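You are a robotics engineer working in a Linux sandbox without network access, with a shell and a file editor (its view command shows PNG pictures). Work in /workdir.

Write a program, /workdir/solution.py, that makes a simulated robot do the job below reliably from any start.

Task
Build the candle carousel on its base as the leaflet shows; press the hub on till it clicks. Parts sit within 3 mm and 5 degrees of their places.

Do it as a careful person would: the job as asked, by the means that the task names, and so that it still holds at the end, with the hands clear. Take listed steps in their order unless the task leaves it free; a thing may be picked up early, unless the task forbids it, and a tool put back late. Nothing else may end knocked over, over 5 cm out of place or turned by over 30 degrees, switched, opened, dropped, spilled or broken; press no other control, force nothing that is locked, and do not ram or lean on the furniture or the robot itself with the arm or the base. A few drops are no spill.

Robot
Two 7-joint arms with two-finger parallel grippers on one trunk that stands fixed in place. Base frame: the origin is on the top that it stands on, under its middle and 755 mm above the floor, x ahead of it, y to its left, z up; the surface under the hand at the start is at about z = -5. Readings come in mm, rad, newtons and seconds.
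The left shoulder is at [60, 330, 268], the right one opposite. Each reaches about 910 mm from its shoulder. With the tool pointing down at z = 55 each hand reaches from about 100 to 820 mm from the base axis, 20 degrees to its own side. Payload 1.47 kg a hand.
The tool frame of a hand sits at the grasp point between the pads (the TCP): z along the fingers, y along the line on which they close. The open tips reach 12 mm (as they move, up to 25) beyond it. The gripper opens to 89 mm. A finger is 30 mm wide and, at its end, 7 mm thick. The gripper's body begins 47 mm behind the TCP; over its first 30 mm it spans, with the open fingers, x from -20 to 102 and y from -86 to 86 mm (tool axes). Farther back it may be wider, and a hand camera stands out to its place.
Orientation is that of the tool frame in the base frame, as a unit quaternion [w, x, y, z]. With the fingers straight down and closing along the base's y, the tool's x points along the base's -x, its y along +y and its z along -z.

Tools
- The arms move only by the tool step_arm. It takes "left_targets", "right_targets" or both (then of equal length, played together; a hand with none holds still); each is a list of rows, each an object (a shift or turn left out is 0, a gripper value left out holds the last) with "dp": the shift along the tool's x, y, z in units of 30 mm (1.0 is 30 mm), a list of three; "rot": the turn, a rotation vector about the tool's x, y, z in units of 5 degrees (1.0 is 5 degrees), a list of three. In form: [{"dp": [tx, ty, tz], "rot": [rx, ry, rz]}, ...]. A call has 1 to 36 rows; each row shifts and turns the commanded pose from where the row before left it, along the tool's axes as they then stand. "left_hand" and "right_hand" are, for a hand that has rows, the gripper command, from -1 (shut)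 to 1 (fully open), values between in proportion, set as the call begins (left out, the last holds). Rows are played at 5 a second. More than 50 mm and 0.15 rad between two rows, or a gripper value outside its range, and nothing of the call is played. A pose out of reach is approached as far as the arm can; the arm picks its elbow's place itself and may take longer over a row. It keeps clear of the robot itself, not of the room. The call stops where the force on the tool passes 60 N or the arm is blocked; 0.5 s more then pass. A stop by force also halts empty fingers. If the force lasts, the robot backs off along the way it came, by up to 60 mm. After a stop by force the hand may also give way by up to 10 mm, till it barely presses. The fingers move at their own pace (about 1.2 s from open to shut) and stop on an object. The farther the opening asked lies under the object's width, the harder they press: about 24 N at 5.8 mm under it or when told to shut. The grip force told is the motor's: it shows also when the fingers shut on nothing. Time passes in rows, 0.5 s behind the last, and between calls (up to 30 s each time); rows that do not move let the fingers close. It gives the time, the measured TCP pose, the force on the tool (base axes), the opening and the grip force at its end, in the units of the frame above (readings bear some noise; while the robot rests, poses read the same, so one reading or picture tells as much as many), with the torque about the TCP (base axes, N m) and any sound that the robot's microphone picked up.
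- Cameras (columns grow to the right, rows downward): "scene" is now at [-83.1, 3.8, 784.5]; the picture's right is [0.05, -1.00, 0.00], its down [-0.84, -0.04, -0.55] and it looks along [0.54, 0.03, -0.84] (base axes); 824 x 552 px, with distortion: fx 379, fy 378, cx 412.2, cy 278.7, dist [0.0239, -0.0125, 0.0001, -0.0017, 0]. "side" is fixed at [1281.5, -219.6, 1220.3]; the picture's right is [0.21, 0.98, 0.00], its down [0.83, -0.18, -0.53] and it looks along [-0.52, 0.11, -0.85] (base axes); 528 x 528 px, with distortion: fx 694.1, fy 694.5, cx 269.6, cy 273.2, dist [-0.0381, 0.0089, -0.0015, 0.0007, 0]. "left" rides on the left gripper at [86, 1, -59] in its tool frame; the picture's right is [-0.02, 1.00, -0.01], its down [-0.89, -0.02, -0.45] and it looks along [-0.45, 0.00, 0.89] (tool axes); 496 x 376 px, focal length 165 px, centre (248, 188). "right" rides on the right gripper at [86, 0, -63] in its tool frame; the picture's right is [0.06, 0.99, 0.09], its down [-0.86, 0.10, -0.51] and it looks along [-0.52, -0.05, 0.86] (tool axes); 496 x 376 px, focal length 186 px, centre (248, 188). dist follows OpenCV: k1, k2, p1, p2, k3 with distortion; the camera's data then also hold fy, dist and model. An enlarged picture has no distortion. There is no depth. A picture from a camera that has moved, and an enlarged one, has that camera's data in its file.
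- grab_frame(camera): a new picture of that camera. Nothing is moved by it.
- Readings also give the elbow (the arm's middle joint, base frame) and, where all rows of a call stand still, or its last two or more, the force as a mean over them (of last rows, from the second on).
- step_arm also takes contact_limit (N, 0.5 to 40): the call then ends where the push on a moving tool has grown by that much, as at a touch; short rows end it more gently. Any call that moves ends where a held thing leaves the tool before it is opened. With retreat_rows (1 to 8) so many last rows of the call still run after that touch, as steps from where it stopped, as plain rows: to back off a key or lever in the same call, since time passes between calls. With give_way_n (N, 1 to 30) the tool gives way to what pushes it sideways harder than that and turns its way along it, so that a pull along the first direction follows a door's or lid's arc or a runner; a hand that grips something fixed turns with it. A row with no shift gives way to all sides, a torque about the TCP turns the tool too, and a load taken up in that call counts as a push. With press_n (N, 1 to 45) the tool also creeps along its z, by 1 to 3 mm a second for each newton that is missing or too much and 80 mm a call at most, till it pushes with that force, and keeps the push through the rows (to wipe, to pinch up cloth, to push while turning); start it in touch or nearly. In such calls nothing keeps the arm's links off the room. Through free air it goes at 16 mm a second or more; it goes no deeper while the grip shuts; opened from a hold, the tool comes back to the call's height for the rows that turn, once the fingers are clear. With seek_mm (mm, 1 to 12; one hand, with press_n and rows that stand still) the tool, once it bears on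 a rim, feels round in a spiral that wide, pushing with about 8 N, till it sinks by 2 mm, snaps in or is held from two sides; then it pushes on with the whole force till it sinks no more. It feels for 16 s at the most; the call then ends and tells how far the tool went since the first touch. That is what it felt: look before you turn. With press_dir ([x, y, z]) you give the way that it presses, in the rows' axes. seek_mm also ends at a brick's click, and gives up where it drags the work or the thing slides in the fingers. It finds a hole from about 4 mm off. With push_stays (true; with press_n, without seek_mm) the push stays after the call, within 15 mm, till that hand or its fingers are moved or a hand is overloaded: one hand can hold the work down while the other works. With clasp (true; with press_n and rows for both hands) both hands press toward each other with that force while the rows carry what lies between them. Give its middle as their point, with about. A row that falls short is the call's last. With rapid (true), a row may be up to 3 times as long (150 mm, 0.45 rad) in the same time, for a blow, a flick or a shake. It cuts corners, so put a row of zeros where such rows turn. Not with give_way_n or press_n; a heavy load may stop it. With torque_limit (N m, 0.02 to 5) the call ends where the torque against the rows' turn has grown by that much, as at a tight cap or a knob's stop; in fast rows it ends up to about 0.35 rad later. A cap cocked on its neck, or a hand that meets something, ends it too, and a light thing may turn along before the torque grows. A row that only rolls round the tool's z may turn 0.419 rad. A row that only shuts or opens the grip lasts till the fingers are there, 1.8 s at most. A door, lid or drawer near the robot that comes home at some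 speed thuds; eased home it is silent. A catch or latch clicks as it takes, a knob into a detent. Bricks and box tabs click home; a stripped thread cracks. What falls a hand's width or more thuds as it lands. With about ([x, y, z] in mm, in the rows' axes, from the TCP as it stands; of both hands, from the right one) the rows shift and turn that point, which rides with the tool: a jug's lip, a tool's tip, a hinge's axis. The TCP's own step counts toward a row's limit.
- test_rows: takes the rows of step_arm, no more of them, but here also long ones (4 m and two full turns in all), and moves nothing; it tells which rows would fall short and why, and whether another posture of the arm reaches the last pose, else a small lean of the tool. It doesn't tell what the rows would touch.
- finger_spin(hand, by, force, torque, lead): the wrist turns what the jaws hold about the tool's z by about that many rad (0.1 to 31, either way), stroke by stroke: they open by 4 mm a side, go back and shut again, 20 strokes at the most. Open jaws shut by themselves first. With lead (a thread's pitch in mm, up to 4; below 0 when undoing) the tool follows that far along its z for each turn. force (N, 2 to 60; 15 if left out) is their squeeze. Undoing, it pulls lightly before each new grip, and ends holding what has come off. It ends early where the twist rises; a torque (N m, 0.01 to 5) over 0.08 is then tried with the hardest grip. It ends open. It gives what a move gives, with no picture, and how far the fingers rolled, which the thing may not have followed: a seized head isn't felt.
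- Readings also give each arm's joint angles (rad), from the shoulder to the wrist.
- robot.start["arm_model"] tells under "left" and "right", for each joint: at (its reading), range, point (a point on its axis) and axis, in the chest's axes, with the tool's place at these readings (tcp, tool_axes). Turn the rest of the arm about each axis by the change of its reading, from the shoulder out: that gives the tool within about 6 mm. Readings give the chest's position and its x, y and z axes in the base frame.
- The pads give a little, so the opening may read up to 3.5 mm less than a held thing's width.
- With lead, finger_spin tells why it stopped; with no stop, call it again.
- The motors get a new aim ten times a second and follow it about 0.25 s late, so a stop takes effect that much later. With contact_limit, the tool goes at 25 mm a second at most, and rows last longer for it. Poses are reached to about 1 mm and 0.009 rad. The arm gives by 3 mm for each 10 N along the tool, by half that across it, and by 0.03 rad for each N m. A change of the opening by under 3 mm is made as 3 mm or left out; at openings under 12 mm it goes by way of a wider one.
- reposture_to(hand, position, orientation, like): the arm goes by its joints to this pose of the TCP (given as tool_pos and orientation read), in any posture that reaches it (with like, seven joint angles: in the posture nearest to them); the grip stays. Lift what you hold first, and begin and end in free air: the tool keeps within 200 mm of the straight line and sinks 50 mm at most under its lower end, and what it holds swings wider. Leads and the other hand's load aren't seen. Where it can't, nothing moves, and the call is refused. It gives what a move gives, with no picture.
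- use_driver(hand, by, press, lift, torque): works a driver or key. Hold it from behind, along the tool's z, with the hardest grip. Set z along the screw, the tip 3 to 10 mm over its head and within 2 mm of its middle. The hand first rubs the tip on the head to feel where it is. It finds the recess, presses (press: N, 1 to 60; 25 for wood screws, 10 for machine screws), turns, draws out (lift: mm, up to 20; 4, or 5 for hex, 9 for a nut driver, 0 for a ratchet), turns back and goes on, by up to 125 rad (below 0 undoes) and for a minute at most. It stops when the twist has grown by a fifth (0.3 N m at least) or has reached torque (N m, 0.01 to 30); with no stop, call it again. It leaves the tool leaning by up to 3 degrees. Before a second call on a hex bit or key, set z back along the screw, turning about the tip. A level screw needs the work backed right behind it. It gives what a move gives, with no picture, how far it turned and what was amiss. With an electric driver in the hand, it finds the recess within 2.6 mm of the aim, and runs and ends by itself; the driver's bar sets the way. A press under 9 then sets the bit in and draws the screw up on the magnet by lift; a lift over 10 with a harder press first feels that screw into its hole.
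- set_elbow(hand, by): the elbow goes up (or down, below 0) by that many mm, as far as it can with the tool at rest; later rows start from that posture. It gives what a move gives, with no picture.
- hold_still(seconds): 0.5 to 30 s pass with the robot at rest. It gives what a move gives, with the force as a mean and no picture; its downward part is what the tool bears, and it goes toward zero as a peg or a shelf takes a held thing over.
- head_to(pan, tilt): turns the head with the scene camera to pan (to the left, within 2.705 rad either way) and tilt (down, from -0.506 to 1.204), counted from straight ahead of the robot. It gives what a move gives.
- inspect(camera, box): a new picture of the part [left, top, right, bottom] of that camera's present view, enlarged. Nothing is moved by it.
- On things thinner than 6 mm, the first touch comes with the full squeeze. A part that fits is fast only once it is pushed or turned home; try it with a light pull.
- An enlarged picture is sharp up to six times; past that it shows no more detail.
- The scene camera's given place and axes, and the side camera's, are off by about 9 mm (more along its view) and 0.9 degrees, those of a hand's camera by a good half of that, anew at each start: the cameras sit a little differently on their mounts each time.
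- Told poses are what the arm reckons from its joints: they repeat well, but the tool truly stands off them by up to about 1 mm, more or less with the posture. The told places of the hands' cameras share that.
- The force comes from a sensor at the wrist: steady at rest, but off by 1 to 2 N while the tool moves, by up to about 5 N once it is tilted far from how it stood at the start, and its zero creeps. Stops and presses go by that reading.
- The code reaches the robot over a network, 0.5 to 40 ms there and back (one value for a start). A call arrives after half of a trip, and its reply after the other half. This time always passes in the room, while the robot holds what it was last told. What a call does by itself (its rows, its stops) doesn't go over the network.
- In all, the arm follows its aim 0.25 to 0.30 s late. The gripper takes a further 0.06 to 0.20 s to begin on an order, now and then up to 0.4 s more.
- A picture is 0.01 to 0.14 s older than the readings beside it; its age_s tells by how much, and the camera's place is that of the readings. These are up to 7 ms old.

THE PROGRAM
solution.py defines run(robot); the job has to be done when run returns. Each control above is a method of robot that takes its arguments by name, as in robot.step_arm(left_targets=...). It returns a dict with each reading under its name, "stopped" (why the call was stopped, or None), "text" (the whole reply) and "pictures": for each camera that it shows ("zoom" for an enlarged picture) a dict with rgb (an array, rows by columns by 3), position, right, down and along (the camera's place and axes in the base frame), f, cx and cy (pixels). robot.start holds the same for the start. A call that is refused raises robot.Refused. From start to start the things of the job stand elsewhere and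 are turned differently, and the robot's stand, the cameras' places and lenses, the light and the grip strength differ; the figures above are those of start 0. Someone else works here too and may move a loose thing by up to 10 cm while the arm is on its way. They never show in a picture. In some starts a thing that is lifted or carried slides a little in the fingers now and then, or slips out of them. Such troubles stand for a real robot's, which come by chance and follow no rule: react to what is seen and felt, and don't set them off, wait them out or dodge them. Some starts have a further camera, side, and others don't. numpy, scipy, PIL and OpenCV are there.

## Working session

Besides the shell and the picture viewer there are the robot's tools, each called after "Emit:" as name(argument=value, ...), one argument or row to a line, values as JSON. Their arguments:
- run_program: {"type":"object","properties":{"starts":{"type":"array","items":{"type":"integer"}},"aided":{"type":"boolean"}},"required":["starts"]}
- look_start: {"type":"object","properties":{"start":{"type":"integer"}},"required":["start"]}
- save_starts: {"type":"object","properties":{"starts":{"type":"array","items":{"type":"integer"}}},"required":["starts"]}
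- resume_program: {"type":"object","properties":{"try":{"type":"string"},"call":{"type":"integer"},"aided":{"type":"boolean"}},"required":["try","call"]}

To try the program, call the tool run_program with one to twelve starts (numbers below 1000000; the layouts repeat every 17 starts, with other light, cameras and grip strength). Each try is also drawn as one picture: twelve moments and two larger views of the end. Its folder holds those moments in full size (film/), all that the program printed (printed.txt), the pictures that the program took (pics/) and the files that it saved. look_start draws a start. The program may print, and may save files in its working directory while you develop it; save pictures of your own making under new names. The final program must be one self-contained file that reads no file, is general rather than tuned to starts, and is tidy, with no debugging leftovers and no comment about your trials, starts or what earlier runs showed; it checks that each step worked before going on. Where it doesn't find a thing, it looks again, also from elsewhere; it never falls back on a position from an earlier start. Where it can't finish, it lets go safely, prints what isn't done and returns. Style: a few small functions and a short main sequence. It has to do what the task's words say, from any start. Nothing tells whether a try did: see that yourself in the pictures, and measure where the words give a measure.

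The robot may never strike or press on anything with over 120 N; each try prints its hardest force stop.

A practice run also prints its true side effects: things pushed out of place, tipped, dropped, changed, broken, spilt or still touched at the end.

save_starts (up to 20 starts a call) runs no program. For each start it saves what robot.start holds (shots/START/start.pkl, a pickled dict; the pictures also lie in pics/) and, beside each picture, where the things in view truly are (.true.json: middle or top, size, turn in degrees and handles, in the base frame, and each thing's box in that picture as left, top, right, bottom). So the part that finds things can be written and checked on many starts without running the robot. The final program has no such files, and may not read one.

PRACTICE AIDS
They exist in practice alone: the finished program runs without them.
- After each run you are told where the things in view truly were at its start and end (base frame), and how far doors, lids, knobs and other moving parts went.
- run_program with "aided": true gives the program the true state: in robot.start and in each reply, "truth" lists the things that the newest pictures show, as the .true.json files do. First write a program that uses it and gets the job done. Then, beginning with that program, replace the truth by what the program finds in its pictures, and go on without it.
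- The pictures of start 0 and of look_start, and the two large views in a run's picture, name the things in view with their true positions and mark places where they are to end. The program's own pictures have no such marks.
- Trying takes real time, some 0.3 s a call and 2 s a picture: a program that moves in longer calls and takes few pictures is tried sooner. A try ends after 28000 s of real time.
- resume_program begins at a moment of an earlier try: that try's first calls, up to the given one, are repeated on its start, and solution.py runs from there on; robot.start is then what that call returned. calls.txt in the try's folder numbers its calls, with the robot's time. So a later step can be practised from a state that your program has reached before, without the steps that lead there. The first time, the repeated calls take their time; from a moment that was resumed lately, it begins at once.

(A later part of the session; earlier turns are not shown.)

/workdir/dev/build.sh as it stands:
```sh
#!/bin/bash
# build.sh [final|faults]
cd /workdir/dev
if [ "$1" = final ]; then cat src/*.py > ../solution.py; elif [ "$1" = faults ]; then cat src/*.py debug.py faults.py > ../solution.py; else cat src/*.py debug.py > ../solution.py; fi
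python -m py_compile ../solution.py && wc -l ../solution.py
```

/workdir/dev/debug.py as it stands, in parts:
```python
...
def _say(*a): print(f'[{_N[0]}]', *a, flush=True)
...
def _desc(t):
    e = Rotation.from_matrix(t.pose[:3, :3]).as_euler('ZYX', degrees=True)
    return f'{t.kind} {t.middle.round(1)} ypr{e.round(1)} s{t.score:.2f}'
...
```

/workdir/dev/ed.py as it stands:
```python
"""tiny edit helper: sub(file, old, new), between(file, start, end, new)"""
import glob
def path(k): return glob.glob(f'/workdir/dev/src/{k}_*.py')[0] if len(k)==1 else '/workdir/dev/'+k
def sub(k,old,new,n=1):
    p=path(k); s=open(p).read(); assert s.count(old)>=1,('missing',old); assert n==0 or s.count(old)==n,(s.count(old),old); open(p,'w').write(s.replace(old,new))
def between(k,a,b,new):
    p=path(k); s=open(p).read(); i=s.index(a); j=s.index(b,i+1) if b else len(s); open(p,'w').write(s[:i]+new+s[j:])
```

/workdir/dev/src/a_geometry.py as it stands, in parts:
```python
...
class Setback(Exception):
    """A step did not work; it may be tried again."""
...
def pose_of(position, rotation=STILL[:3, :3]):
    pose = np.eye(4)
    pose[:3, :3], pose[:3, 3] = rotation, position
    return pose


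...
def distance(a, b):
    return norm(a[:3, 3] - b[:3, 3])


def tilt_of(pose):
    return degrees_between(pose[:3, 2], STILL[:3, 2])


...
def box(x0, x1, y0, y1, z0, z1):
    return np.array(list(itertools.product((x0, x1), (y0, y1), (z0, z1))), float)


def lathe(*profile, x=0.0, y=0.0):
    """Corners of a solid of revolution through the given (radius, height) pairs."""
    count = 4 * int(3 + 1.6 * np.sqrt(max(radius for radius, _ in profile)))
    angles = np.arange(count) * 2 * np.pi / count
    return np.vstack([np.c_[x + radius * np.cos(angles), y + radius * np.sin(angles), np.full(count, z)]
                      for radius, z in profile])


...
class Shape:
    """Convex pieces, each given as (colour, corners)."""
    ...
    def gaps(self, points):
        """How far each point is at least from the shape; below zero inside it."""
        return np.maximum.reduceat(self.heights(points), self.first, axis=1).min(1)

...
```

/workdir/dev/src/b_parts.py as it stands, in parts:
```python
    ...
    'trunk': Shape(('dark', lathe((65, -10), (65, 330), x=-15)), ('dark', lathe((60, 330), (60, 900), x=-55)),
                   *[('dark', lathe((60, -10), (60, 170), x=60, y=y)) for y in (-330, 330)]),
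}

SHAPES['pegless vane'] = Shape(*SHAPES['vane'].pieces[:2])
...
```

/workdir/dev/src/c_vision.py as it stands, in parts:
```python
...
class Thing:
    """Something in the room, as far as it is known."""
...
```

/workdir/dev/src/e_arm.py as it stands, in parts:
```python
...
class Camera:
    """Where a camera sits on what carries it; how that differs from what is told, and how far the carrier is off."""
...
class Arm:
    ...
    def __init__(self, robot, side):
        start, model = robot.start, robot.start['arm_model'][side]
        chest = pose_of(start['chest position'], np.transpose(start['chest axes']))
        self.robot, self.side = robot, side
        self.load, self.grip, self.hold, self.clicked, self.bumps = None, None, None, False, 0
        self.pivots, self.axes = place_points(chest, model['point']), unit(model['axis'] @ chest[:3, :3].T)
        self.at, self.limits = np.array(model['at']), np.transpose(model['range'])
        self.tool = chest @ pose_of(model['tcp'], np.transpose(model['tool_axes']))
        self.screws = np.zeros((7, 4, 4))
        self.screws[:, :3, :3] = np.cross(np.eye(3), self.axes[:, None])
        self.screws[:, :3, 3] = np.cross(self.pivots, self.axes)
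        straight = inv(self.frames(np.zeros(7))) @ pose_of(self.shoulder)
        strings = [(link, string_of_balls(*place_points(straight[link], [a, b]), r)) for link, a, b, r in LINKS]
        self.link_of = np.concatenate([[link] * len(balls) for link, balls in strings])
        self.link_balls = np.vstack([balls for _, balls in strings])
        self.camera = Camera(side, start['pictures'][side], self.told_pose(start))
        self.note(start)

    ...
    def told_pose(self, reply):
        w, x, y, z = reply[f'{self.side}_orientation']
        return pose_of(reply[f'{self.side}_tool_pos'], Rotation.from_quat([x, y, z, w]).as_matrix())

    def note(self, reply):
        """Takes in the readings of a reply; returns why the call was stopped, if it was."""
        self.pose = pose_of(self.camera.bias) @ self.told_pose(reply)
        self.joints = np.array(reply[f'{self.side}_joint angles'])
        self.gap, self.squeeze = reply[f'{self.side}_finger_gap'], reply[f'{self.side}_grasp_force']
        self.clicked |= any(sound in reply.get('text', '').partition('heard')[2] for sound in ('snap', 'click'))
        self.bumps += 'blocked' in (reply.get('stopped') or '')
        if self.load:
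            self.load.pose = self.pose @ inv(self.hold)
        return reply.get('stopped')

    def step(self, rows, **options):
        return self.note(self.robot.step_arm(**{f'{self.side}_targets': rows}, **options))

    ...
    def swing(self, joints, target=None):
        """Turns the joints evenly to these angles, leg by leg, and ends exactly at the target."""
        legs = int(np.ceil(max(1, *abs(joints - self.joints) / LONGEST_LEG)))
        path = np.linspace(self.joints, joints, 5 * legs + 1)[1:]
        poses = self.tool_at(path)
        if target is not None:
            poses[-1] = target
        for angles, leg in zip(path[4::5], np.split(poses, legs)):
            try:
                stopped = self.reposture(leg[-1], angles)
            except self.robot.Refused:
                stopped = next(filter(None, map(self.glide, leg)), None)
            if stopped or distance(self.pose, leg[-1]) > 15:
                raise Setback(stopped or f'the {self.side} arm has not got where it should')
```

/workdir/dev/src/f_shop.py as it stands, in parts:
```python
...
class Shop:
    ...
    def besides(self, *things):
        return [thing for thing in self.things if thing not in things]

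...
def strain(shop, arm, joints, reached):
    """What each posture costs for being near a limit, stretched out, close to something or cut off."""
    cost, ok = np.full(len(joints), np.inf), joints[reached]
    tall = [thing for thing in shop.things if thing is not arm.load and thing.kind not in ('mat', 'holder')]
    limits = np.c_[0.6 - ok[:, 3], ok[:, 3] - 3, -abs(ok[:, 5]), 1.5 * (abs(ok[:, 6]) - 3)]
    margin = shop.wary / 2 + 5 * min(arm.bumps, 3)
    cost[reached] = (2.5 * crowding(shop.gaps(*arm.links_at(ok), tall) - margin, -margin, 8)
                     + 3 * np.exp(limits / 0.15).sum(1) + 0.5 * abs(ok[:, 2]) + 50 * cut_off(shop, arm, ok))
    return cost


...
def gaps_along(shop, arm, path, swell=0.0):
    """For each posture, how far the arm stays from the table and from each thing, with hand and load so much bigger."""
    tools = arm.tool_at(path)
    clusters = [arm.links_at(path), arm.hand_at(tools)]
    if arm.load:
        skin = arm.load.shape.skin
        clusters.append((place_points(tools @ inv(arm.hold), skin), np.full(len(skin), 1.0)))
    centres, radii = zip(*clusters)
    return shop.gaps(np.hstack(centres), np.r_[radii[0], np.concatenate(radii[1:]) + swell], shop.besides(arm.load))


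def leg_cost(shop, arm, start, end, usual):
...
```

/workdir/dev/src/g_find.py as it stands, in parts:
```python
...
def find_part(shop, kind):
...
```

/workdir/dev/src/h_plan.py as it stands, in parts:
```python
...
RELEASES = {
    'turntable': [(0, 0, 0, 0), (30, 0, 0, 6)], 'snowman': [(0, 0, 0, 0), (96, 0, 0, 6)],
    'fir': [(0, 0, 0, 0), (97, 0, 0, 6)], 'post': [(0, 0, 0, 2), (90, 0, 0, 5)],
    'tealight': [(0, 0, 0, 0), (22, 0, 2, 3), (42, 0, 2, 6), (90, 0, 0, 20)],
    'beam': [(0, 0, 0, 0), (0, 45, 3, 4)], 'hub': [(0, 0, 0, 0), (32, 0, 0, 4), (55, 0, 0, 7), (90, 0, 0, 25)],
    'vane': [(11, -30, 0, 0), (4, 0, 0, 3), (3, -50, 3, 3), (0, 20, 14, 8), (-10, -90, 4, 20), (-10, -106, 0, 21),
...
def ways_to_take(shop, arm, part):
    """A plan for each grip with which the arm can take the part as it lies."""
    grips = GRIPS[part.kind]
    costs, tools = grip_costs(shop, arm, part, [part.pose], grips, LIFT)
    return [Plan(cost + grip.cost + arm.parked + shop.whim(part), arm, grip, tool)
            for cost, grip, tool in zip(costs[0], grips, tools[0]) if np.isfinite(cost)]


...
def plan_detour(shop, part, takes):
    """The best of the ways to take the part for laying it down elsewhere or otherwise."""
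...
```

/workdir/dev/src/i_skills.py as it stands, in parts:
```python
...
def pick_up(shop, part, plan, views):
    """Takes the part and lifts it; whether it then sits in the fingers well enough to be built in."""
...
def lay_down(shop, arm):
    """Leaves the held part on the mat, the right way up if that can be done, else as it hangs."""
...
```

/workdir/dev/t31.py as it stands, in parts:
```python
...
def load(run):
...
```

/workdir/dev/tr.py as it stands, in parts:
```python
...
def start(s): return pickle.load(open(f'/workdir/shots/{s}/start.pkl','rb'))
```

```bash
cd /workdir/dev; python - <<'E'
from ed import *
sub('b',"""                   *[('dark', lathe((60, -10), (60, 170), x=60, y=y)) for y in (-330, 330)]),
""","""                   *[('dark', lathe((60, -10), (60, 170), x=60, y=y)) for y in (-330, 330)]),
    'parked arm': Shape(('white', lathe((85, -280), (105, -100), (105, 600)))),
""")
sub('e',"""        self.camera = Camera(side, start['pictures'][side], self.told_pose(start))
""","""        self.neighbour = Thing('parked arm', pose_of(self.shoulder * (1, -1, 1)))
        self.camera = Camera(side, start['pictures'][side], self.told_pose(start))
""")
sub('e',"""        self.bumps += 'blocked' in (reply.get('stopped') or '')
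        if self.load:
            self.load.pose = self.pose @ inv(self.hold)
""","""        if self.load:
            self.load.pose = self.pose @ inv(self.hold)
        if 'blocked' in (reply.get('stopped') or ''):
            self.bumps += 1
            raise Setback(f'the {self.side} arm has met something')
""")
sub('e',"distance(self.pose, leg[-1]) > 15","distance(self.pose, leg[-1]) > 8")
sub('f',"""    tall = [thing for thing in shop.things if thing is not arm.load and thing.kind not in ('mat', 'holder')]
""","""    tall = [arm.neighbour, *(thing for thing in shop.besides(arm.load) if thing.kind not in ('mat', 'holder'))]
""")
sub('f',"""    centres, radii = zip(*clusters)
    return shop.gaps(np.hstack(centres), np.r_[radii[0], np.concatenate(radii[1:]) + swell], shop.besides(arm.load))
""","""    centres, radii = zip(*clusters)
    return shop.gaps(np.hstack(centres), np.r_[radii[0], np.concatenate(radii[1:]) + swell],
                     [arm.neighbour, *shop.besides(arm.load)])
""")
E
sed -n 1,237p src/c_vision.py
```

```text
# ---------------------------------------------------------------- pictures

class Thing:
    """Something in the room, as far as it is known."""

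    def __init__(self, kind, pose, shape=None):
        self.kind, self.pose, self.shape = kind, pose, shape or SHAPES[kind]
        self.score, self.failures, self.parent, self.seat = 0.0, 0, None, None

    def copy(self, pose=None):
        return Thing(self.kind, self.pose if pose is None else pose, self.shape)

    def holes(self):
        return Thing(self.kind, self.pose, self.shape.holes)

    @property
    def middle(self):
        return place_points(self.pose, self.shape.middle)

    def local(self, points):
        return (points - self.pose[:3, 3]) @ self.pose[:3, :3]

    def hides(self, eye, points):
        rays = points - eye
        share = np.clip((rays @ (self.middle - eye)) / (rays ** 2).sum(1), 0, 1)
        hidden = norm(eye + share[:, None] * rays - self.middle, axis=1) < self.shape.radius
        if hidden.any():
            hidden[hidden] = self.shape.crossed(self.local(eye), self.local(points[hidden])).any(1)
        return hidden


ANY, WARM_WHITE = (-999, 999), (1.04, 1.0, 0.96)
COLOURS = {  # ranges of hue (degrees), saturation and brightness
    'brown': ((12, 44), (0.38, 1), (0.12, 0.78)), 'brass': ((-5, 50), (0.6, 1), (0.2, 1)),
    'wood': ((22, 52), (0.27, 0.82), (0.3, 1)), 'red': ((-20, 21), (0.5, 1), (0.22, 1)),
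    'green': ((100, 145), (0.52, 1), (0.14, 0.65)), 'mat': ((95, 170), (0.19, 0.8), (0.1, 0.6)),
    'white': (ANY, (0, 0.28), (0.3, 1)), 'grey': (ANY, (0, 0.34), (0.12, 0.85)),
    'black': (ANY, (0, 0.5), (0, 0.3)), 'card': (ANY, (0, 0.36), (0.25, 1)),
}


def colour_gains(rgb):
    """What undoes the cast of a camera, so that the many white and grey things come out a warm white."""
    pixels = rgb[::3, ::3].reshape(-1, 3).astype(float)
    pixels = np.vstack([pixels[(pixels.min(1) > 70) & (pixels.max(1) < 240)], WARM_WHITE])
    tints, cast = pixels / pixels.mean(1, keepdims=True), np.ones(3)
    for spread in 0.12, 0.08, 0.06, 0.06:
        cast = np.average(tints, 0, np.exp(-((tints - cast) ** 2).sum(1) / spread ** 2) + 1e-9)
    return np.clip(WARM_WHITE / cast, 0.9, 1.1)


def likeness(rgb, colour):
    """How well each pixel suits the colour, from 0 to 1."""
    hue, saturation, brightness = cv2.split(cv2.cvtColor(rgb / np.float32(255), cv2.COLOR_RGB2HSV))
    result = 1.0
    for value, (low, high), fade in zip((wrap(hue - 120) + 120, saturation, brightness), COLOURS[colour],
                                        (12, 0.1, 0.1)):
        result = result * np.clip(1 + np.minimum(value - low, high - value) / fade, 0, 1)
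    return result


def edge_value(step, inner=None, outer=None):
    """What an edge counts for, given how well its two sides suit the colour expected inside."""
    value = step ** 2 / (step ** 2 + 14 ** 2)
    return value if inner is None else value * (0.12 + 0.88 * inner) * (1 - 0.35 * outer)


def sample(image, pixels):
    return cv2.remap(image, pixels.astype(np.float32), None, cv2.INTER_LINEAR, borderMode=cv2.BORDER_REPLICATE)


class View:
    """A picture with its camera, and the parts of the robot that stand before it."""

    def __init__(self, rgb, pose, focal, centre, blockers=()):
        self.rgb, self.pose, self.focal, self.centre = rgb, pose, focal, np.array(centre)
        self.blockers = list(blockers)
        self.size = np.array(rgb.shape[1::-1])
        self.levels = {}

    @property
    def eye(self):
        return self.pose[:3, 3]

    def project(self, points):
        seen = (points - self.eye) @ self.pose[:3, :3]
        return self.centre + self.focal * seen[..., :2] / np.maximum(seen[..., 2:], 1)

    def shows(self, points, border=3):
        pixels = self.project(points)
        return ((pixels > border) & (pixels < self.size - 1 - border)).all(-1)

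    def level(self, blur):
        """The blurred picture and its edge tensor, scaled to read the height of a step."""
        if blur not in self.levels:
            smooth = cv2.GaussianBlur(self.rgb.astype(np.float32), (0, 0), blur)
            gain, tensor = np.hypot(blur, 1.0) * 0.31, np.zeros_like(smooth[..., :2])
            for channel in np.moveaxis(smooth, 2, 0):
                dx, dy = cv2.Sobel(channel, -1, 1, 0, scale=gain), cv2.Sobel(channel, -1, 0, 1, scale=gain)
                tensor[..., 0] += dx * dx - dy * dy
                tensor[..., 1] += 2 * dx * dy
            self.levels[blur] = smooth, tensor
        return self.levels[blur]


def view_of(picture, blockers=()):
    axes = Rotation.from_matrix(np.c_[picture['right'], picture['down'], picture['along']]).as_matrix()
    centre = picture['cx'] - 0.5, picture['cy'] - 0.5
    return View(picture['rgb'], pose_of(picture['position'], axes), picture['f'], centre, blockers)


def floor_grid(floor, low, high, pixel):
    x, y = np.arange(low[0], high[0], pixel), np.arange(high[1], low[1], -pixel)
    return np.stack(np.broadcast_arrays(x, y[:, None], floor), 2, dtype=np.float32)


def from_above(views, floor, low, high, pixel):
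    """Pictures from one camera place, redrawn as one that looks straight down on the floor."""
    eye, ground = views[0].eye, floor_grid(floor, low, high, pixel)
    rgb, best = np.zeros(ground.shape, np.uint8), np.full(ground.shape[:2], -np.inf)
    for view in views:
        blur = 0.4 * pixel * view.focal / norm(np.r_[(low + high) / 2, floor] - eye)
        smooth = cv2.GaussianBlur(view.rgb, (0, 0), blur)
        for rows in batches(ground, 100):
            pixels = view.project(ground[rows])
            inside = np.minimum(np.minimum(pixels, view.size - pixels).min(2), 3) + view.focal * 1e-4
            better = inside > best[rows]
            rgb[rows][better], best[rows][better] = sample(smooth, pixels)[better], inside[better]
    centre = (eye[0] - low[0]) / pixel, (high[1] - eye[1]) / pixel
    return View(rgb, pose_of(eye) @ turn('x', 180), (eye[2] - floor) / pixel, centre, views[0].blockers)


# ---------------------------------------------------------------- matching shapes to edges

BLURS = 0.8, 1.5, 3.0


class Match:
    """The edges of a view that lie across the outline of a thing, up to reach (mm) from it."""

    def __init__(self, thing, view, reach, others):
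        step = max(thing.shape.radius / 40, 1.0, 2 * norm(thing.middle - view.eye) / view.focal)
        points, outward, colours = thing.shape.outline(thing.local(view.eye), step)
        points, outward = place_points(thing.pose, points), outward @ thing.pose[:3, :3].T
        seen = view.shows(points)
        for other in [*others, *view.blockers]:
            if other is not thing:
                seen[seen] = ~other.hides(view.eye, points[seen])
        self.share = seen.mean() if len(seen) else 0.0
        self.view, self.points, self.colours = view, points[seen], colours[seen]
        self.normals = unit(outward[seen] @ view.pose[:3, :2])
        depth = np.median((self.points - view.eye) @ view.pose[:3, 2]) if seen.any() else np.inf
        self.spread = max(0.8, reach * view.focal / depth / 2)
        self.offsets = np.linspace(-3, 3, 33) * self.spread
        self.strength = self.edges() if seen.any() else np.zeros((0, len(self.offsets)))

    def edges(self):
        blur = min(BLURS, key=lambda value: abs(value - self.spread / 4))
        smooth, tensor = self.view.level(blur)
        normals = self.normals[:, None]
        pixels = self.view.project(self.points)[:, None] + self.offsets[:, None] * normals
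        doubled = np.dstack([normals[..., 0] ** 2 - normals[..., 1] ** 2, 2 * normals[..., 0] * normals[..., 1]])
        step = np.sqrt(np.maximum((sample(tensor, pixels) * doubled).sum(2), 0))
        peak = np.zeros(step.shape, bool)
        peak[:, 1:-1] = (step[:, 1:-1] > step[:, :-2]) & (step[:, 1:-1] >= step[:, 2:])
        inner, outer = (sample(smooth, pixels + side * (1 + 1.5 * blur) * normals) for side in (-1, 1))
        for colour in set(self.colours):
            rows = self.colours == colour
            sides = [likeness(side[rows], colour) for side in (inner, outer) if colour in COLOURS]
            step[rows] = edge_value(step[rows], *sides)
        return step * peak

    def pull(self, moved):
        """For outline points moved by so many pixels: how far to their edges, and how surely."""
        weights = self.strength * np.exp(-0.5 * ((self.offsets - moved[:, None]) / self.spread) ** 2)
        sure = weights.max(1, initial=0)
        weights = weights ** 2
        return (weights @ self.offsets) / (weights.sum(1) + 1e-12) - moved, sure

    def sure(self):
        return self.pull(np.zeros(len(self.points)))[1]

    def slopes(self, frame):
        """How the outline moves in the picture with a small twist in the given frame."""
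        view = self.view
        seen = (self.points - view.eye) @ view.pose[:3, :3]
        lean = (self.normals * seen[:, :2]).sum(1) / seen[:, 2]
        across = (np.c_[self.normals, -lean] * view.focal / seen[:, 2:]) @ view.pose[:3, :3].T
        return np.c_[across @ frame[:3, :3], np.cross(self.points - frame[:3, 3], across) @ frame[:3, :3]]


def leeway(mm, degrees):
    """Expected errors of a pose, for three shifts and three turns."""
    return np.maximum(np.r_[np.broadcast_to(mm, 3), np.radians(np.broadcast_to(degrees, 3))], 1e-5)


def fit(things, views, errors, reach, others=(), frame=None, mount_errors=leeway(0, 0)):
    """Moves the things as one body till their outlines lie on the edges of the views.

    With mount_errors the cameras are corrected too, all alike; that correction is returned.
    """
    frame = pose_of(things[0].middle) if frame is None else frame
    scale, total = np.r_[errors, mount_errors], np.zeros(12)
    poses, cameras = [thing.pose for thing in things], [view.pose for view in views]
    for factor in 0.6 ** np.arange(max(3, 1 + int(np.log(reach / 0.3) / 0.51))):
        matches = [Match(thing, view, reach * factor, [*things, *others]) for view in views for thing in things]
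        slopes = [np.c_[match.slopes(frame), -match.slopes(match.view.pose)] * scale for match in matches]
        step = np.zeros(12)
        for _ in range(4):
            normal, right = np.eye(12), -(total + step)
            for match, slope in zip(matches, slopes):
                way, sure = match.pull(slope @ step)
                weighted = slope.T * sure / (2 * match.spread) ** 2
                normal, right = normal + weighted @ slope, right + weighted @ way
            step += np.linalg.solve(normal, right)
        total += step
        motion, mount = frame @ twist((total * scale)[:6]) @ inv(frame), twist((total * scale)[6:])
        for thing, pose in zip(things, poses):
            thing.pose = motion @ pose
        for view, pose in zip(views, cameras):
            view.pose = pose @ mount
    return mount


def support(things, views, others, reach):
    """How much of the outlines lies on edges, less what wrong outlines would find by chance."""
    return sum((Match(thing, view, reach, others).sure() - 0.3).sum() for thing in things for view in views)


def agreement(thing, views, others=(), reach=0.8):
    """How well the views bear out the thing, from 0 to 1. Faint edges all round outweigh a few strong ones."""
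    matches = [Match(thing, view, reach, others) for view in views]
    sure = np.concatenate([match.sure() for match in matches])
    share = max(match.share for match in matches)
    return np.mean([sure, np.minimum(sure / 0.3, 1)]) * min(1.0, share / 0.4) if len(sure) else 0.0
```

```bash
cd /workdir/dev; python - <<'E'
from ed import *
sub('b',"lathe((85, -280), (105, -100), (105, 600))","box(-90, 90, -90, 90, -280, 450)")
E
cat > faults.py <<'E'

_FAULTS = {(357.2, 160.8, 331.3): {'flip': 0}, (365.6, 139.7, 340.7): {'flip': 0}, (385.2, 71.3, 357.2): {'flip': 0}}
_fp = fit_part
def fit_part(shop, kind):
    faults = _FAULTS.get(tuple(shop.robot.start['left_tool_pos']), {})
    if 'flip' not in faults or len(shop.built) != 14: return _fp(shop, kind)
    keep = RELEASES['vane']; RELEASES['vane'] = [(0, 163, 4, 0), (0, 134, 4, 3), (0, -150, 4, 0), (0, -130, 4, 5), (-8, 115, 4, 10), (-8, 98, 3, 20), (-8, 80, 6, 25), (-8, -79, 3, 30)]
    try:
        while faults['flip'] < 4:
            faults['flip'] += 1
            part, views = find_part(shop, kind); _say('FAULT flip', _desc(part))
            if tilt_of(part.pose) > 120: break
            plan = plan_detour(shop, part, {arm: ways_to_take(shop, arm, part) for arm in shop.arms})
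            pick_up(shop, part, plan, views); lay_down(shop, plan.arm)
    finally: RELEASES['vane'] = keep
    del faults['flip']; _say('FAULT done')
E
./build.sh faults; awk 'length>120' src/*.py
```

```text
2228 ../solution.py
```

Emit:
run_program(
  starts=[101,102,103,316,317,318,320,322],
)

```text
start 101: the program ran to its end; ended at 1456 s after 1006 calls; force stops 0; side effects: none; picture: runs/040_start101/film.png
truly, at the start (base frame, mm): carousel base middle [569.0, -32.0, 32.0], turned 93.0 degrees; carousel turntable middle [442.0, 321.0, 76.0], turned 40.0 degrees; carousel fir middle [512.0, 133.0, 49.0], turned 100.0 degrees; carousel snowman middle [445.0, 242.0, 20.0], turned -64.0 degrees; tealight middle [575.0, 173.0, 18.0], turned -65.0 degrees; carousel post middle [443.0, 121.0, 73.0], turned 100.0 degrees; tealight middle [558.0, 267.0, 18.0], turned -63.0 degrees; carousel post middle [431.0, 190.0, 73.0], turned 101.0 degrees; carousel beam middle [644.0, 200.0, 21.0], turned -77.0 degrees; carousel vane middle [753.0, -181.0, 10.0], turned -123.0 degrees; carousel vane middle [616.0, -221.0, 25.0], turned -80.0 degrees; carousel vane middle [527.0, -237.0, 25.0], turned -80.0 degrees; carousel vane middle [750.0, -335.0, 13.0], turned -146.0 degrees; carousel vane middle [641.0, -364.0, 25.0], turned -80.0 degrees; carousel vane middle [505.0, -422.0, 10.0], turned -67.0 degrees; vane hub middle [607.0, 338.0, 33.0], turned 62.0 degrees
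truly, at the end (base frame, mm): carousel base middle [569.0, -32.0, 32.0], turned 93.0 degrees; carousel turntable middle [569.0, -32.0, 108.0], turned -86.0 degrees; carousel fir middle [567.0, 2.0, 77.0], turned -161.0 degrees; carousel snowman middle [572.0, -65.0, 72.0], turned 106.0 degrees; tealight middle [495.0, -36.0, 36.0], turned 77.0 degrees; carousel post middle [565.0, 39.0, 88.0], turned -43.0 degrees; tealight middle [643.0, -27.0, 36.0], turned -131.0 degrees; carousel post middle [573.0, -101.0, 88.0], turned -96.0 degrees; carousel beam middle [570.0, -31.0, 144.0], turned -87.0 degrees; carousel vane middle [566.0, 40.0, 178.0], turned 93.0 degrees; carousel vane middle [572.0, -104.0, 178.0], turned -87.0 degrees; carousel vane middle [505.0, 2.0, 177.0], turned 153.0 degrees; carousel vane middle [509.0, -71.0, 178.0], turned -147.0 degrees; carousel vane middle [633.0, -65.0, 178.0], turned -27.0 degrees; carousel vane middle [630.0, 7.0, 178.0], turned 33.0 degrees; vane hub middle [569.0, -32.0, 185.0], turned 33.0 degrees
The carousel is built.
[1006] END setbacks 0 real 1836s cpu 231s sim 1456.4

start 102: the program ran to its end; ended at 1370 s after 945 calls; force stops 0; side effects: none; picture: runs/040_start102/film.png
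truly, at the start (base frame, mm): carousel base middle [454.0, -78.0, 31.0], turned -59.0 degrees; carousel turntable middle [232.0, 214.0, 75.0], turned -160.0 degrees; carousel fir middle [386.0, 57.0, 48.0], turned 120.0 degrees; carousel snowman middle [351.0, 118.0, 43.0], turned 120.0 degrees; tealight middle [442.0, 150.0, 18.0], turned -94.0 degrees; carousel post middle [325.0, 22.0, 73.0], turned 120.0 degrees; tealight middle [374.0, 234.0, 18.0], turned 17.0 degrees; carousel post middle [290.0, 83.0, 73.0], turned 120.0 degrees; carousel beam middle [486.0, 179.0, 20.0], turned -60.0 degrees; carousel vane middle [683.0, -195.0, 25.0], turned -60.0 degrees; carousel vane middle [605.0, -240.0, 25.0], turned -60.0 degrees; carousel vane middle [495.0, -277.0, 13.0], turned -16.0 degrees; carousel vane middle [786.0, -270.0, 12.0], turned 133.0 degrees; carousel vane middle [677.0, -366.0, 25.0], turned -60.0 degrees; carousel vane middle [600.0, -411.0, 25.0], turned -60.0 degrees; vane hub middle [400.0, 341.0, 32.0], turned -91.0 degrees
truly, at the end (base frame, mm): carousel base middle [453.0, -78.0, 31.0], turned -59.0 degrees; carousel turntable middle [453.0, -79.0, 107.0], turned 119.0 degrees; carousel fir middle [470.0, -108.0, 77.0], turned 97.0 degrees; carousel snowman middle [437.0, -49.0, 72.0], turned -124.0 degrees; tealight middle [517.0, -40.0, 36.0], turned -85.0 degrees; carousel post middle [417.0, -18.0, 87.0], turned 151.0 degrees; tealight middle [390.0, -117.0, 36.0], turned -120.0 degrees; carousel post middle [490.0, -138.0, 87.0], turned 146.0 degrees; carousel beam middle [454.0, -79.0, 143.0], turned -59.0 degrees; carousel vane middle [419.0, -16.0, 177.0], turned 119.0 degrees; carousel vane middle [488.0, -142.0, 177.0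], turned -61.0 degrees; carousel vane middle [491.0, -17.0, 177.0], turned 59.0 degrees; carousel vane middle [525.0, -80.0, 177.0], turned -1.0 degrees; carousel vane middle [417.0, -140.0, 177.0], turned -121.0 degrees; carousel vane middle [381.0, -77.0, 177.0], turned 179.0 degrees; vane hub middle [453.0, -79.0, 185.0], turned -61.0 degrees
Setback: the vane has slipped out of the fingers.
The carousel is built.
[945] END setbacks 1 real 1788s cpu 269s sim 1370.4

start 103: the program ran to its end; ended at 1226 s after 870 calls; force stops 0; side effects: none; picture: runs/040_start103/film.png
truly, at the start (base frame, mm): carousel base middle [513.0, -173.0, 36.0], turned 81.0 degrees; carousel turntable middle [522.0, 174.0, 80.0], turned 180.0 degrees; carousel fir middle [542.0, -24.0, 48.0], turned 101.0 degrees; carousel snowman middle [502.0, 51.0, 43.0], turned -129.0 degrees; tealight middle [602.0, -1.0, 22.0], turned 107.0 degrees; carousel post middle [451.0, 10.0, 77.0], turned -43.0 degrees; tealight middle [618.0, 109.0, 22.0], turned -147.0 degrees; carousel post middle [461.0, 79.0, 77.0], turned 82.0 degrees; carousel beam middle [668.0, 39.0, 25.0], turned -101.0 degrees; carousel vane middle [595.0, -383.0, 29.0], turned -98.0 degrees; carousel vane middle [506.0, -370.0, 29.0], turned -98.0 degrees; carousel vane middle [417.0, -356.0, 29.0], turned -98.0 degrees; carousel vane middle [574.0, -526.0, 29.0], turned -98.0 degrees; carousel vane middle [485.0, -513.0, 29.0], turned -98.0 degrees; carousel vane middle [396.0, -500.0, 29.0], turned -98.0 degrees; vane hub middle [702.0, 238.0, 37.0], turned 161.0 degrees
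truly, at the end (base frame, mm): carousel base middle [513.0, -173.0, 36.0], turned 81.0 degrees; carousel turntable middle [513.0, -173.0, 112.0], turned 80.0 degrees; carousel fir middle [507.0, -207.0, 81.0], turned 35.0 degrees; carousel snowman middle [519.0, -140.0, 76.0], turned -27.0 degrees; tealight middle [586.0, -184.0, 40.0], turned 100.0 degrees; carousel post middle [524.0, -104.0, 92.0], turned -3.0 degrees; tealight middle [439.0, -162.0, 40.0], turned 28.0 degrees; carousel post middle [503.0, -242.0, 92.0], turned 159.0 degrees; carousel beam middle [514.0, -173.0, 148.0], turned -99.0 degrees; carousel vane middle [502.0, -244.0, 181.0], turned -99.0 degrees; carousel vane middle [525.0, -102.0, 181.0], turned 81.0 degrees; carousel vane middle [569.0, -219.0, 181.0], turned -39.0 degrees; carousel vane middle [446.0, -199.0, 181.0], turned -159.0 degrees; carousel vane middle [457.0, -128.0, 181.0], turned 141.0 degrees; carousel vane middle [580.0, -147.0, 181.0], turned 21.0 degrees; vane hub middle [513.0, -173.0, 189.0], turned -159.0 degrees
Setback: the fingers did not get the vane.
The carousel is built.
[870] END setbacks 1 real 1647s cpu 216s sim 1225.8

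start 316: the program ran to its end; ended at 1216 s after 822 calls; force stops 0; side effects: none; picture: runs/040_start316/film.png
truly, at the start (base frame, mm): carousel base middle [485.0, -84.0, 35.0], turned 29.0 degrees; carousel turntable middle [307.0, 222.0, 79.0], turned -40.0 degrees; carousel fir middle [655.0, -86.0, 47.0], turned -66.0 degrees; carousel snowman middle [478.0, 61.0, 23.0], turned -137.0 degrees; tealight middle [518.0, 107.0, 22.0], turned 122.0 degrees; carousel post middle [375.0, 28.0, 76.0], turned 91.0 degrees; tealight middle [434.0, 202.0, 22.0], turned 177.0 degrees; carousel post middle [357.0, 95.0, 76.0], turned 105.0 degrees; carousel beam middle [572.0, 120.0, 24.0], turned -105.0 degrees; carousel vane middle [677.0, -195.0, 16.0], turned 128.0 degrees; carousel vane middle [575.0, -299.0, 28.0], turned -75.0 degrees; carousel vane middle [379.0, -401.0, 8.0], turned 38.0 degrees; carousel vane middle [699.0, -416.0, 28.0], turned -75.0 degrees; carousel vane middle [612.0, -439.0, 28.0], turned -75.0 degrees; carousel vane middle [525.0, -462.0, 28.0], turned -75.0 degrees; vane hub middle [528.0, 336.0, 36.0], turned -174.0 degrees
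truly, at the end (base frame, mm): carousel base middle [485.0, -84.0, 35.0], turned 29.0 degrees; carousel turntable middle [485.0, -84.0, 111.0], turned -152.0 degrees; carousel fir middle [516.0, -68.0, 80.0], turned 58.0 degrees; carousel snowman middle [456.0, -100.0, 75.0], turned -15.0 degrees; tealight middle [520.0, -149.0, 39.0], turned 78.0 degrees; carousel post middle [423.0, -118.0, 91.0], turned 41.0 degrees; tealight middle [450.0, -19.0, 39.0], turned -97.0 degrees; carousel post middle [546.0, -50.0, 91.0], turned 57.0 degrees; carousel beam middle [485.0, -84.0, 147.0], turned -151.0 degrees; carousel vane middle [423.0, -119.0, 181.0], turned -151.0 degrees; carousel vane middle [486.0, -12.0, 181.0], turned 89.0 degrees; carousel vane middle [548.0, -49.0, 181.0], turned 29.0 degrees; carousel vane middle [547.0, -121.0, 181.0], turned -31.0 degrees; carousel vane middle [484.0, -156.0, 181.0], turned -91.0 degrees; carousel vane middle [424.0, -47.0, 181.0], turned 149.0 degrees; vane hub middle [485.0, -84.0, 188.0], turned -91.0 degrees
The carousel is built.
[822] END setbacks 0 real 1673s cpu 275s sim 1215.6

start 317: the program ran to its end; ended at 1159 s after 812 calls; force stops 0; side effects: none; picture: runs/040_start317/film.png
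truly, at the start (base frame, mm): carousel base middle [437.0, -79.0, 32.0], turned 110.0 degrees; carousel turntable middle [193.0, 221.0, 76.0], turned -147.0 degrees; carousel fir middle [329.0, 35.0, 44.0], turned -140.0 degrees; carousel snowman middle [305.0, 131.0, 44.0], turned 119.0 degrees; tealight middle [383.0, 150.0, 19.0], turned 172.0 degrees; carousel post middle [277.0, 36.0, 73.0], turned 119.0 degrees; tealight middle [341.0, 207.0, 19.0], turned -165.0 degrees; carousel post middle [243.0, 97.0, 73.0], turned 115.0 degrees; carousel beam middle [439.0, 181.0, 21.0], turned 97.0 degrees; carousel vane middle [665.0, -150.0, 10.0], turned -114.0 degrees; carousel vane middle [550.0, -233.0, 25.0], turned -61.0 degrees; carousel vane middle [471.0, -276.0, 25.0], turned -61.0 degrees; carousel vane middle [699.0, -317.0, 25.0], turned -61.0 degrees; carousel vane middle [620.0, -360.0, 25.0], turned -61.0 degrees; carousel vane middle [541.0, -403.0, 25.0], turned -61.0 degrees; vane hub middle [334.0, 339.0, 33.0], turned -168.0 degrees
truly, at the end (base frame, mm): carousel base middle [437.0, -79.0, 32.0], turned 111.0 degrees; carousel turntable middle [437.0, -80.0, 108.0], turned -69.0 degrees; carousel fir middle [425.0, -48.0, 77.0], turned -13.0 degrees; carousel snowman middle [449.0, -111.0, 72.0], turned 69.0 degrees; tealight middle [368.0, -106.0, 36.0], turned 36.0 degrees; carousel post middle [412.0, -14.0, 88.0], turned -4.0 degrees; tealight middle [507.0, -53.0, 36.0], turned -116.0 degrees; carousel post middle [462.0, -145.0, 88.0], turned 28.0 degrees; carousel beam middle [438.0, -80.0, 144.0], turned 111.0 degrees; carousel vane middle [366.0, -68.0, 178.0], turned 170.0 degrees; carousel vane middle [412.0, -12.0, 178.0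], turned 110.0 degrees; carousel vane middle [463.0, -147.0, 178.0], turned -70.0 degrees; carousel vane middle [508.0, -91.0, 178.0], turned -10.0 degrees; carousel vane middle [392.0, -135.0, 178.0], turned -130.0 degrees; carousel vane middle [483.0, -24.0, 178.0], turned 50.0 degrees; vane hub middle [437.0, -80.0, 185.0], turned -130.0 degrees
Setback: the fingers did not get the tealight.
The carousel is built.
[812] END setbacks 1 real 1604s cpu 222s sim 1158.6

start 318: the program ran to its end; ended at 1077 s after 757 calls; force stops 0; side effects: none; picture: runs/040_start318/film.png
truly, at the start (base frame, mm): carousel base middle [441.0, -67.0, 30.0], turned 137.0 degrees; carousel turntable middle [189.0, 139.0, 74.0], turned 177.0 degrees; carousel fir middle [309.0, 108.0, 43.0], turned -133.0 degrees; carousel snowman middle [549.0, 68.0, 38.0], turned -35.0 degrees; tealight middle [380.0, 164.0, 17.0], turned 111.0 degrees; carousel post middle [270.0, 24.0, 72.0], turned 129.0 degrees; tealight middle [313.0, 203.0, 17.0], turned 137.0 degrees; carousel post middle [226.0, 79.0, 72.0], turned -26.0 degrees; carousel beam middle [415.0, 215.0, 19.0], turned -48.0 degrees; carousel vane middle [655.0, -138.0, 24.0], turned -51.0 degrees; carousel vane middle [585.0, -194.0, 24.0], turned -51.0 degrees; carousel vane middle [485.0, -239.0, 17.0], turned 20.0 degrees; carousel vane middle [781.0, -246.0, 12.0], turned -115.0 degrees; carousel vane middle [675.0, -308.0, 24.0], turned -51.0 degrees; carousel vane middle [605.0, -364.0, 24.0], turned -51.0 degrees; vane hub middle [249.0, 238.0, 31.0], turned -158.0 degrees
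truly, at the end (base frame, mm): carousel base middle [441.0, -67.0, 30.0], turned 138.0 degrees; carousel turntable middle [441.0, -67.0, 106.0], turned 136.0 degrees; carousel fir middle [466.0, -91.0, 76.0], turned -154.0 degrees; carousel snowman middle [417.0, -44.0, 71.0], turned -148.0 degrees; tealight middle [491.0, -12.0, 35.0], turned 121.0 degrees; carousel post middle [389.0, -20.0, 86.0], turned 89.0 degrees; tealight middle [392.0, -122.0, 35.0], turned 28.0 degrees; carousel post middle [493.0, -114.0, 86.0], turned 61.0 degrees; carousel beam middle [441.0, -67.0, 142.0], turned -42.0 degrees; carousel vane middle [492.0, -118.0, 176.0], turned -45.0 degrees; carousel vane middle [459.0, 3.0, 176.0], turned 75.0 degrees; carousel vane middle [372.0, -86.0, 176.0], turned -165.0 degrees; carousel vane middle [511.0, -48.0, 176.0], turned 15.0 degrees; carousel vane middle [390.0, -17.0, 176.0], turned 135.0 degrees; carousel vane middle [423.0, -137.0, 176.0], turned -105.0 degrees; vane hub middle [441.0, -67.0, 184.0], turned 15.0 degrees
The carousel is built.
[757] END setbacks 0 real 1446s cpu 190s sim 1077.1

start 320: the program ran to its end; ended at 1228 s after 871 calls; force stops 0; side effects: none; picture: runs/040_start320/film.png
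truly, at the start (base frame, mm): carousel base middle [520.0, -91.0, 33.0], turned 109.0 degrees; carousel turntable middle [350.0, 239.0, 77.0], turned -130.0 degrees; carousel fir middle [434.0, 59.0, 45.0], turned 164.0 degrees; carousel snowman middle [528.0, 60.0, 40.0], turned -180.0 degrees; tealight middle [510.0, 149.0, 20.0], turned 29.0 degrees; carousel post middle [394.0, 52.0, 74.0], turned -32.0 degrees; tealight middle [479.0, 211.0, 20.0], turned 9.0 degrees; carousel post middle [378.0, 120.0, 74.0], turned 15.0 degrees; carousel beam middle [594.0, 155.0, 22.0], turned 103.0 degrees; carousel vane middle [676.0, -50.0, 12.0], turned 106.0 degrees; carousel vane middle [584.0, -281.0, 26.0], turned -77.0 degrees; carousel vane middle [496.0, -301.0, 26.0], turned -77.0 degrees; carousel vane middle [757.0, -376.0, 11.0], turned -105.0 degrees; carousel vane middle [617.0, -422.0, 26.0], turned -77.0 degrees; carousel vane middle [531.0, -415.0, 24.0], turned 60.0 degrees; vane hub middle [532.0, 336.0, 34.0], turned 124.0 degrees
truly, at the end (base frame, mm): carousel base middle [520.0, -91.0, 33.0], turned 108.0 degrees; carousel turntable middle [521.0, -90.0, 109.0], turned -73.0 degrees; carousel fir middle [510.0, -58.0, 78.0], turned -87.0 degrees; carousel snowman middle [531.0, -123.0, 73.0], turned -88.0 degrees; tealight middle [450.0, -113.0, 37.0], turned -96.0 degrees; carousel post middle [499.0, -24.0, 89.0], turned -157.0 degrees; tealight middle [590.0, -68.0, 37.0], turned 72.0 degrees; carousel post middle [542.0, -157.0, 89.0], turned 147.0 degrees; carousel beam middle [521.0, -90.0, 145.0], turned 108.0 degrees; carousel vane middle [543.0, -159.0, 179.0], turned -73.0 degrees; carousel vane middle [499.0, -22.0, 179.0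], turned 107.0 degrees; carousel vane middle [450.0, -74.0, 179.0], turned 167.0 degrees; carousel vane middle [569.0, -37.0, 179.0], turned 47.0 degrees; carousel vane middle [591.0, -106.0, 179.0], turned -13.0 degrees; carousel vane middle [472.0, -144.0, 179.0], turned -133.0 degrees; vane hub middle [521.0, -90.0, 186.0], turned -73.0 degrees
Setback: stopped (left hand): the held thing left the tool; the commanded pose is now the measured one.
Setback: the snowman has slipped out of the fingers.
The carousel is built.
[871] END setbacks 2 real 1689s cpu 244s sim 1228.0

start 322: the program ran to its end; ended at 1158 s after 825 calls; force stops 0; side effects: none; picture: runs/040_start322/film.png
truly, at the start (base frame, mm): carousel base middle [569.0, -32.0, 32.0], turned 93.0 degrees; carousel turntable middle [442.0, 321.0, 76.0], turned 40.0 degrees; carousel fir middle [512.0, 133.0, 49.0], turned 100.0 degrees; carousel snowman middle [446.0, 259.0, 20.0], turned -88.0 degrees; tealight middle [575.0, 173.0, 18.0], turned -65.0 degrees; carousel post middle [443.0, 121.0, 73.0], turned 100.0 degrees; tealight middle [558.0, 268.0, 18.0], turned -63.0 degrees; carousel post middle [430.0, 190.0, 73.0], turned 102.0 degrees; carousel beam middle [644.0, 200.0, 21.0], turned -77.0 degrees; carousel vane middle [755.0, -183.0, 10.0], turned -124.0 degrees; carousel vane middle [616.0, -221.0, 25.0], turned -80.0 degrees; carousel vane middle [527.0, -237.0, 25.0], turned -80.0 degrees; carousel vane middle [748.0, -337.0, 13.0], turned -146.0 degrees; carousel vane middle [641.0, -364.0, 25.0], turned -80.0 degrees; carousel vane middle [506.0, -423.0, 10.0], turned -66.0 degrees; vane hub middle [607.0, 339.0, 33.0], turned 63.0 degrees
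truly, at the end (base frame, mm): carousel base middle [569.0, -32.0, 32.0], turned 93.0 degrees; carousel turntable middle [569.0, -32.0, 108.0], turned -91.0 degrees; carousel fir middle [570.0, 2.0, 77.0], turned 123.0 degrees; carousel snowman middle [569.0, -66.0, 72.0], turned -152.0 degrees; tealight middle [495.0, -35.0, 36.0], turned 76.0 degrees; carousel post middle [566.0, 38.0, 88.0], turned -41.0 degrees; tealight middle [643.0, -29.0, 36.0], turned -92.0 degrees; carousel post middle [572.0, -102.0, 88.0], turned 136.0 degrees; carousel beam middle [570.0, -32.0, 144.0], turned -88.0 degrees; carousel vane middle [506.0, -67.0, 178.0], turned -151.0 degrees; carousel vane middle [507.0, 5.0, 178.0], turned 149.0 degrees; carousel vane middle [631.0, -69.0, 177.0], turned -31.0 degrees; carousel vane middle [570.0, 40.0, 177.0], turned 89.0 degrees; carousel vane middle [568.0, -104.0, 178.0], turned -91.0 degrees; carousel vane middle [632.0, 4.0, 178.0], turned 29.0 degrees; vane hub middle [569.0, -32.0, 185.0], turned -151.0 degrees
The carousel is built.
[825] END setbacks 0 real 1597s cpu 214s sim 1158.4
```

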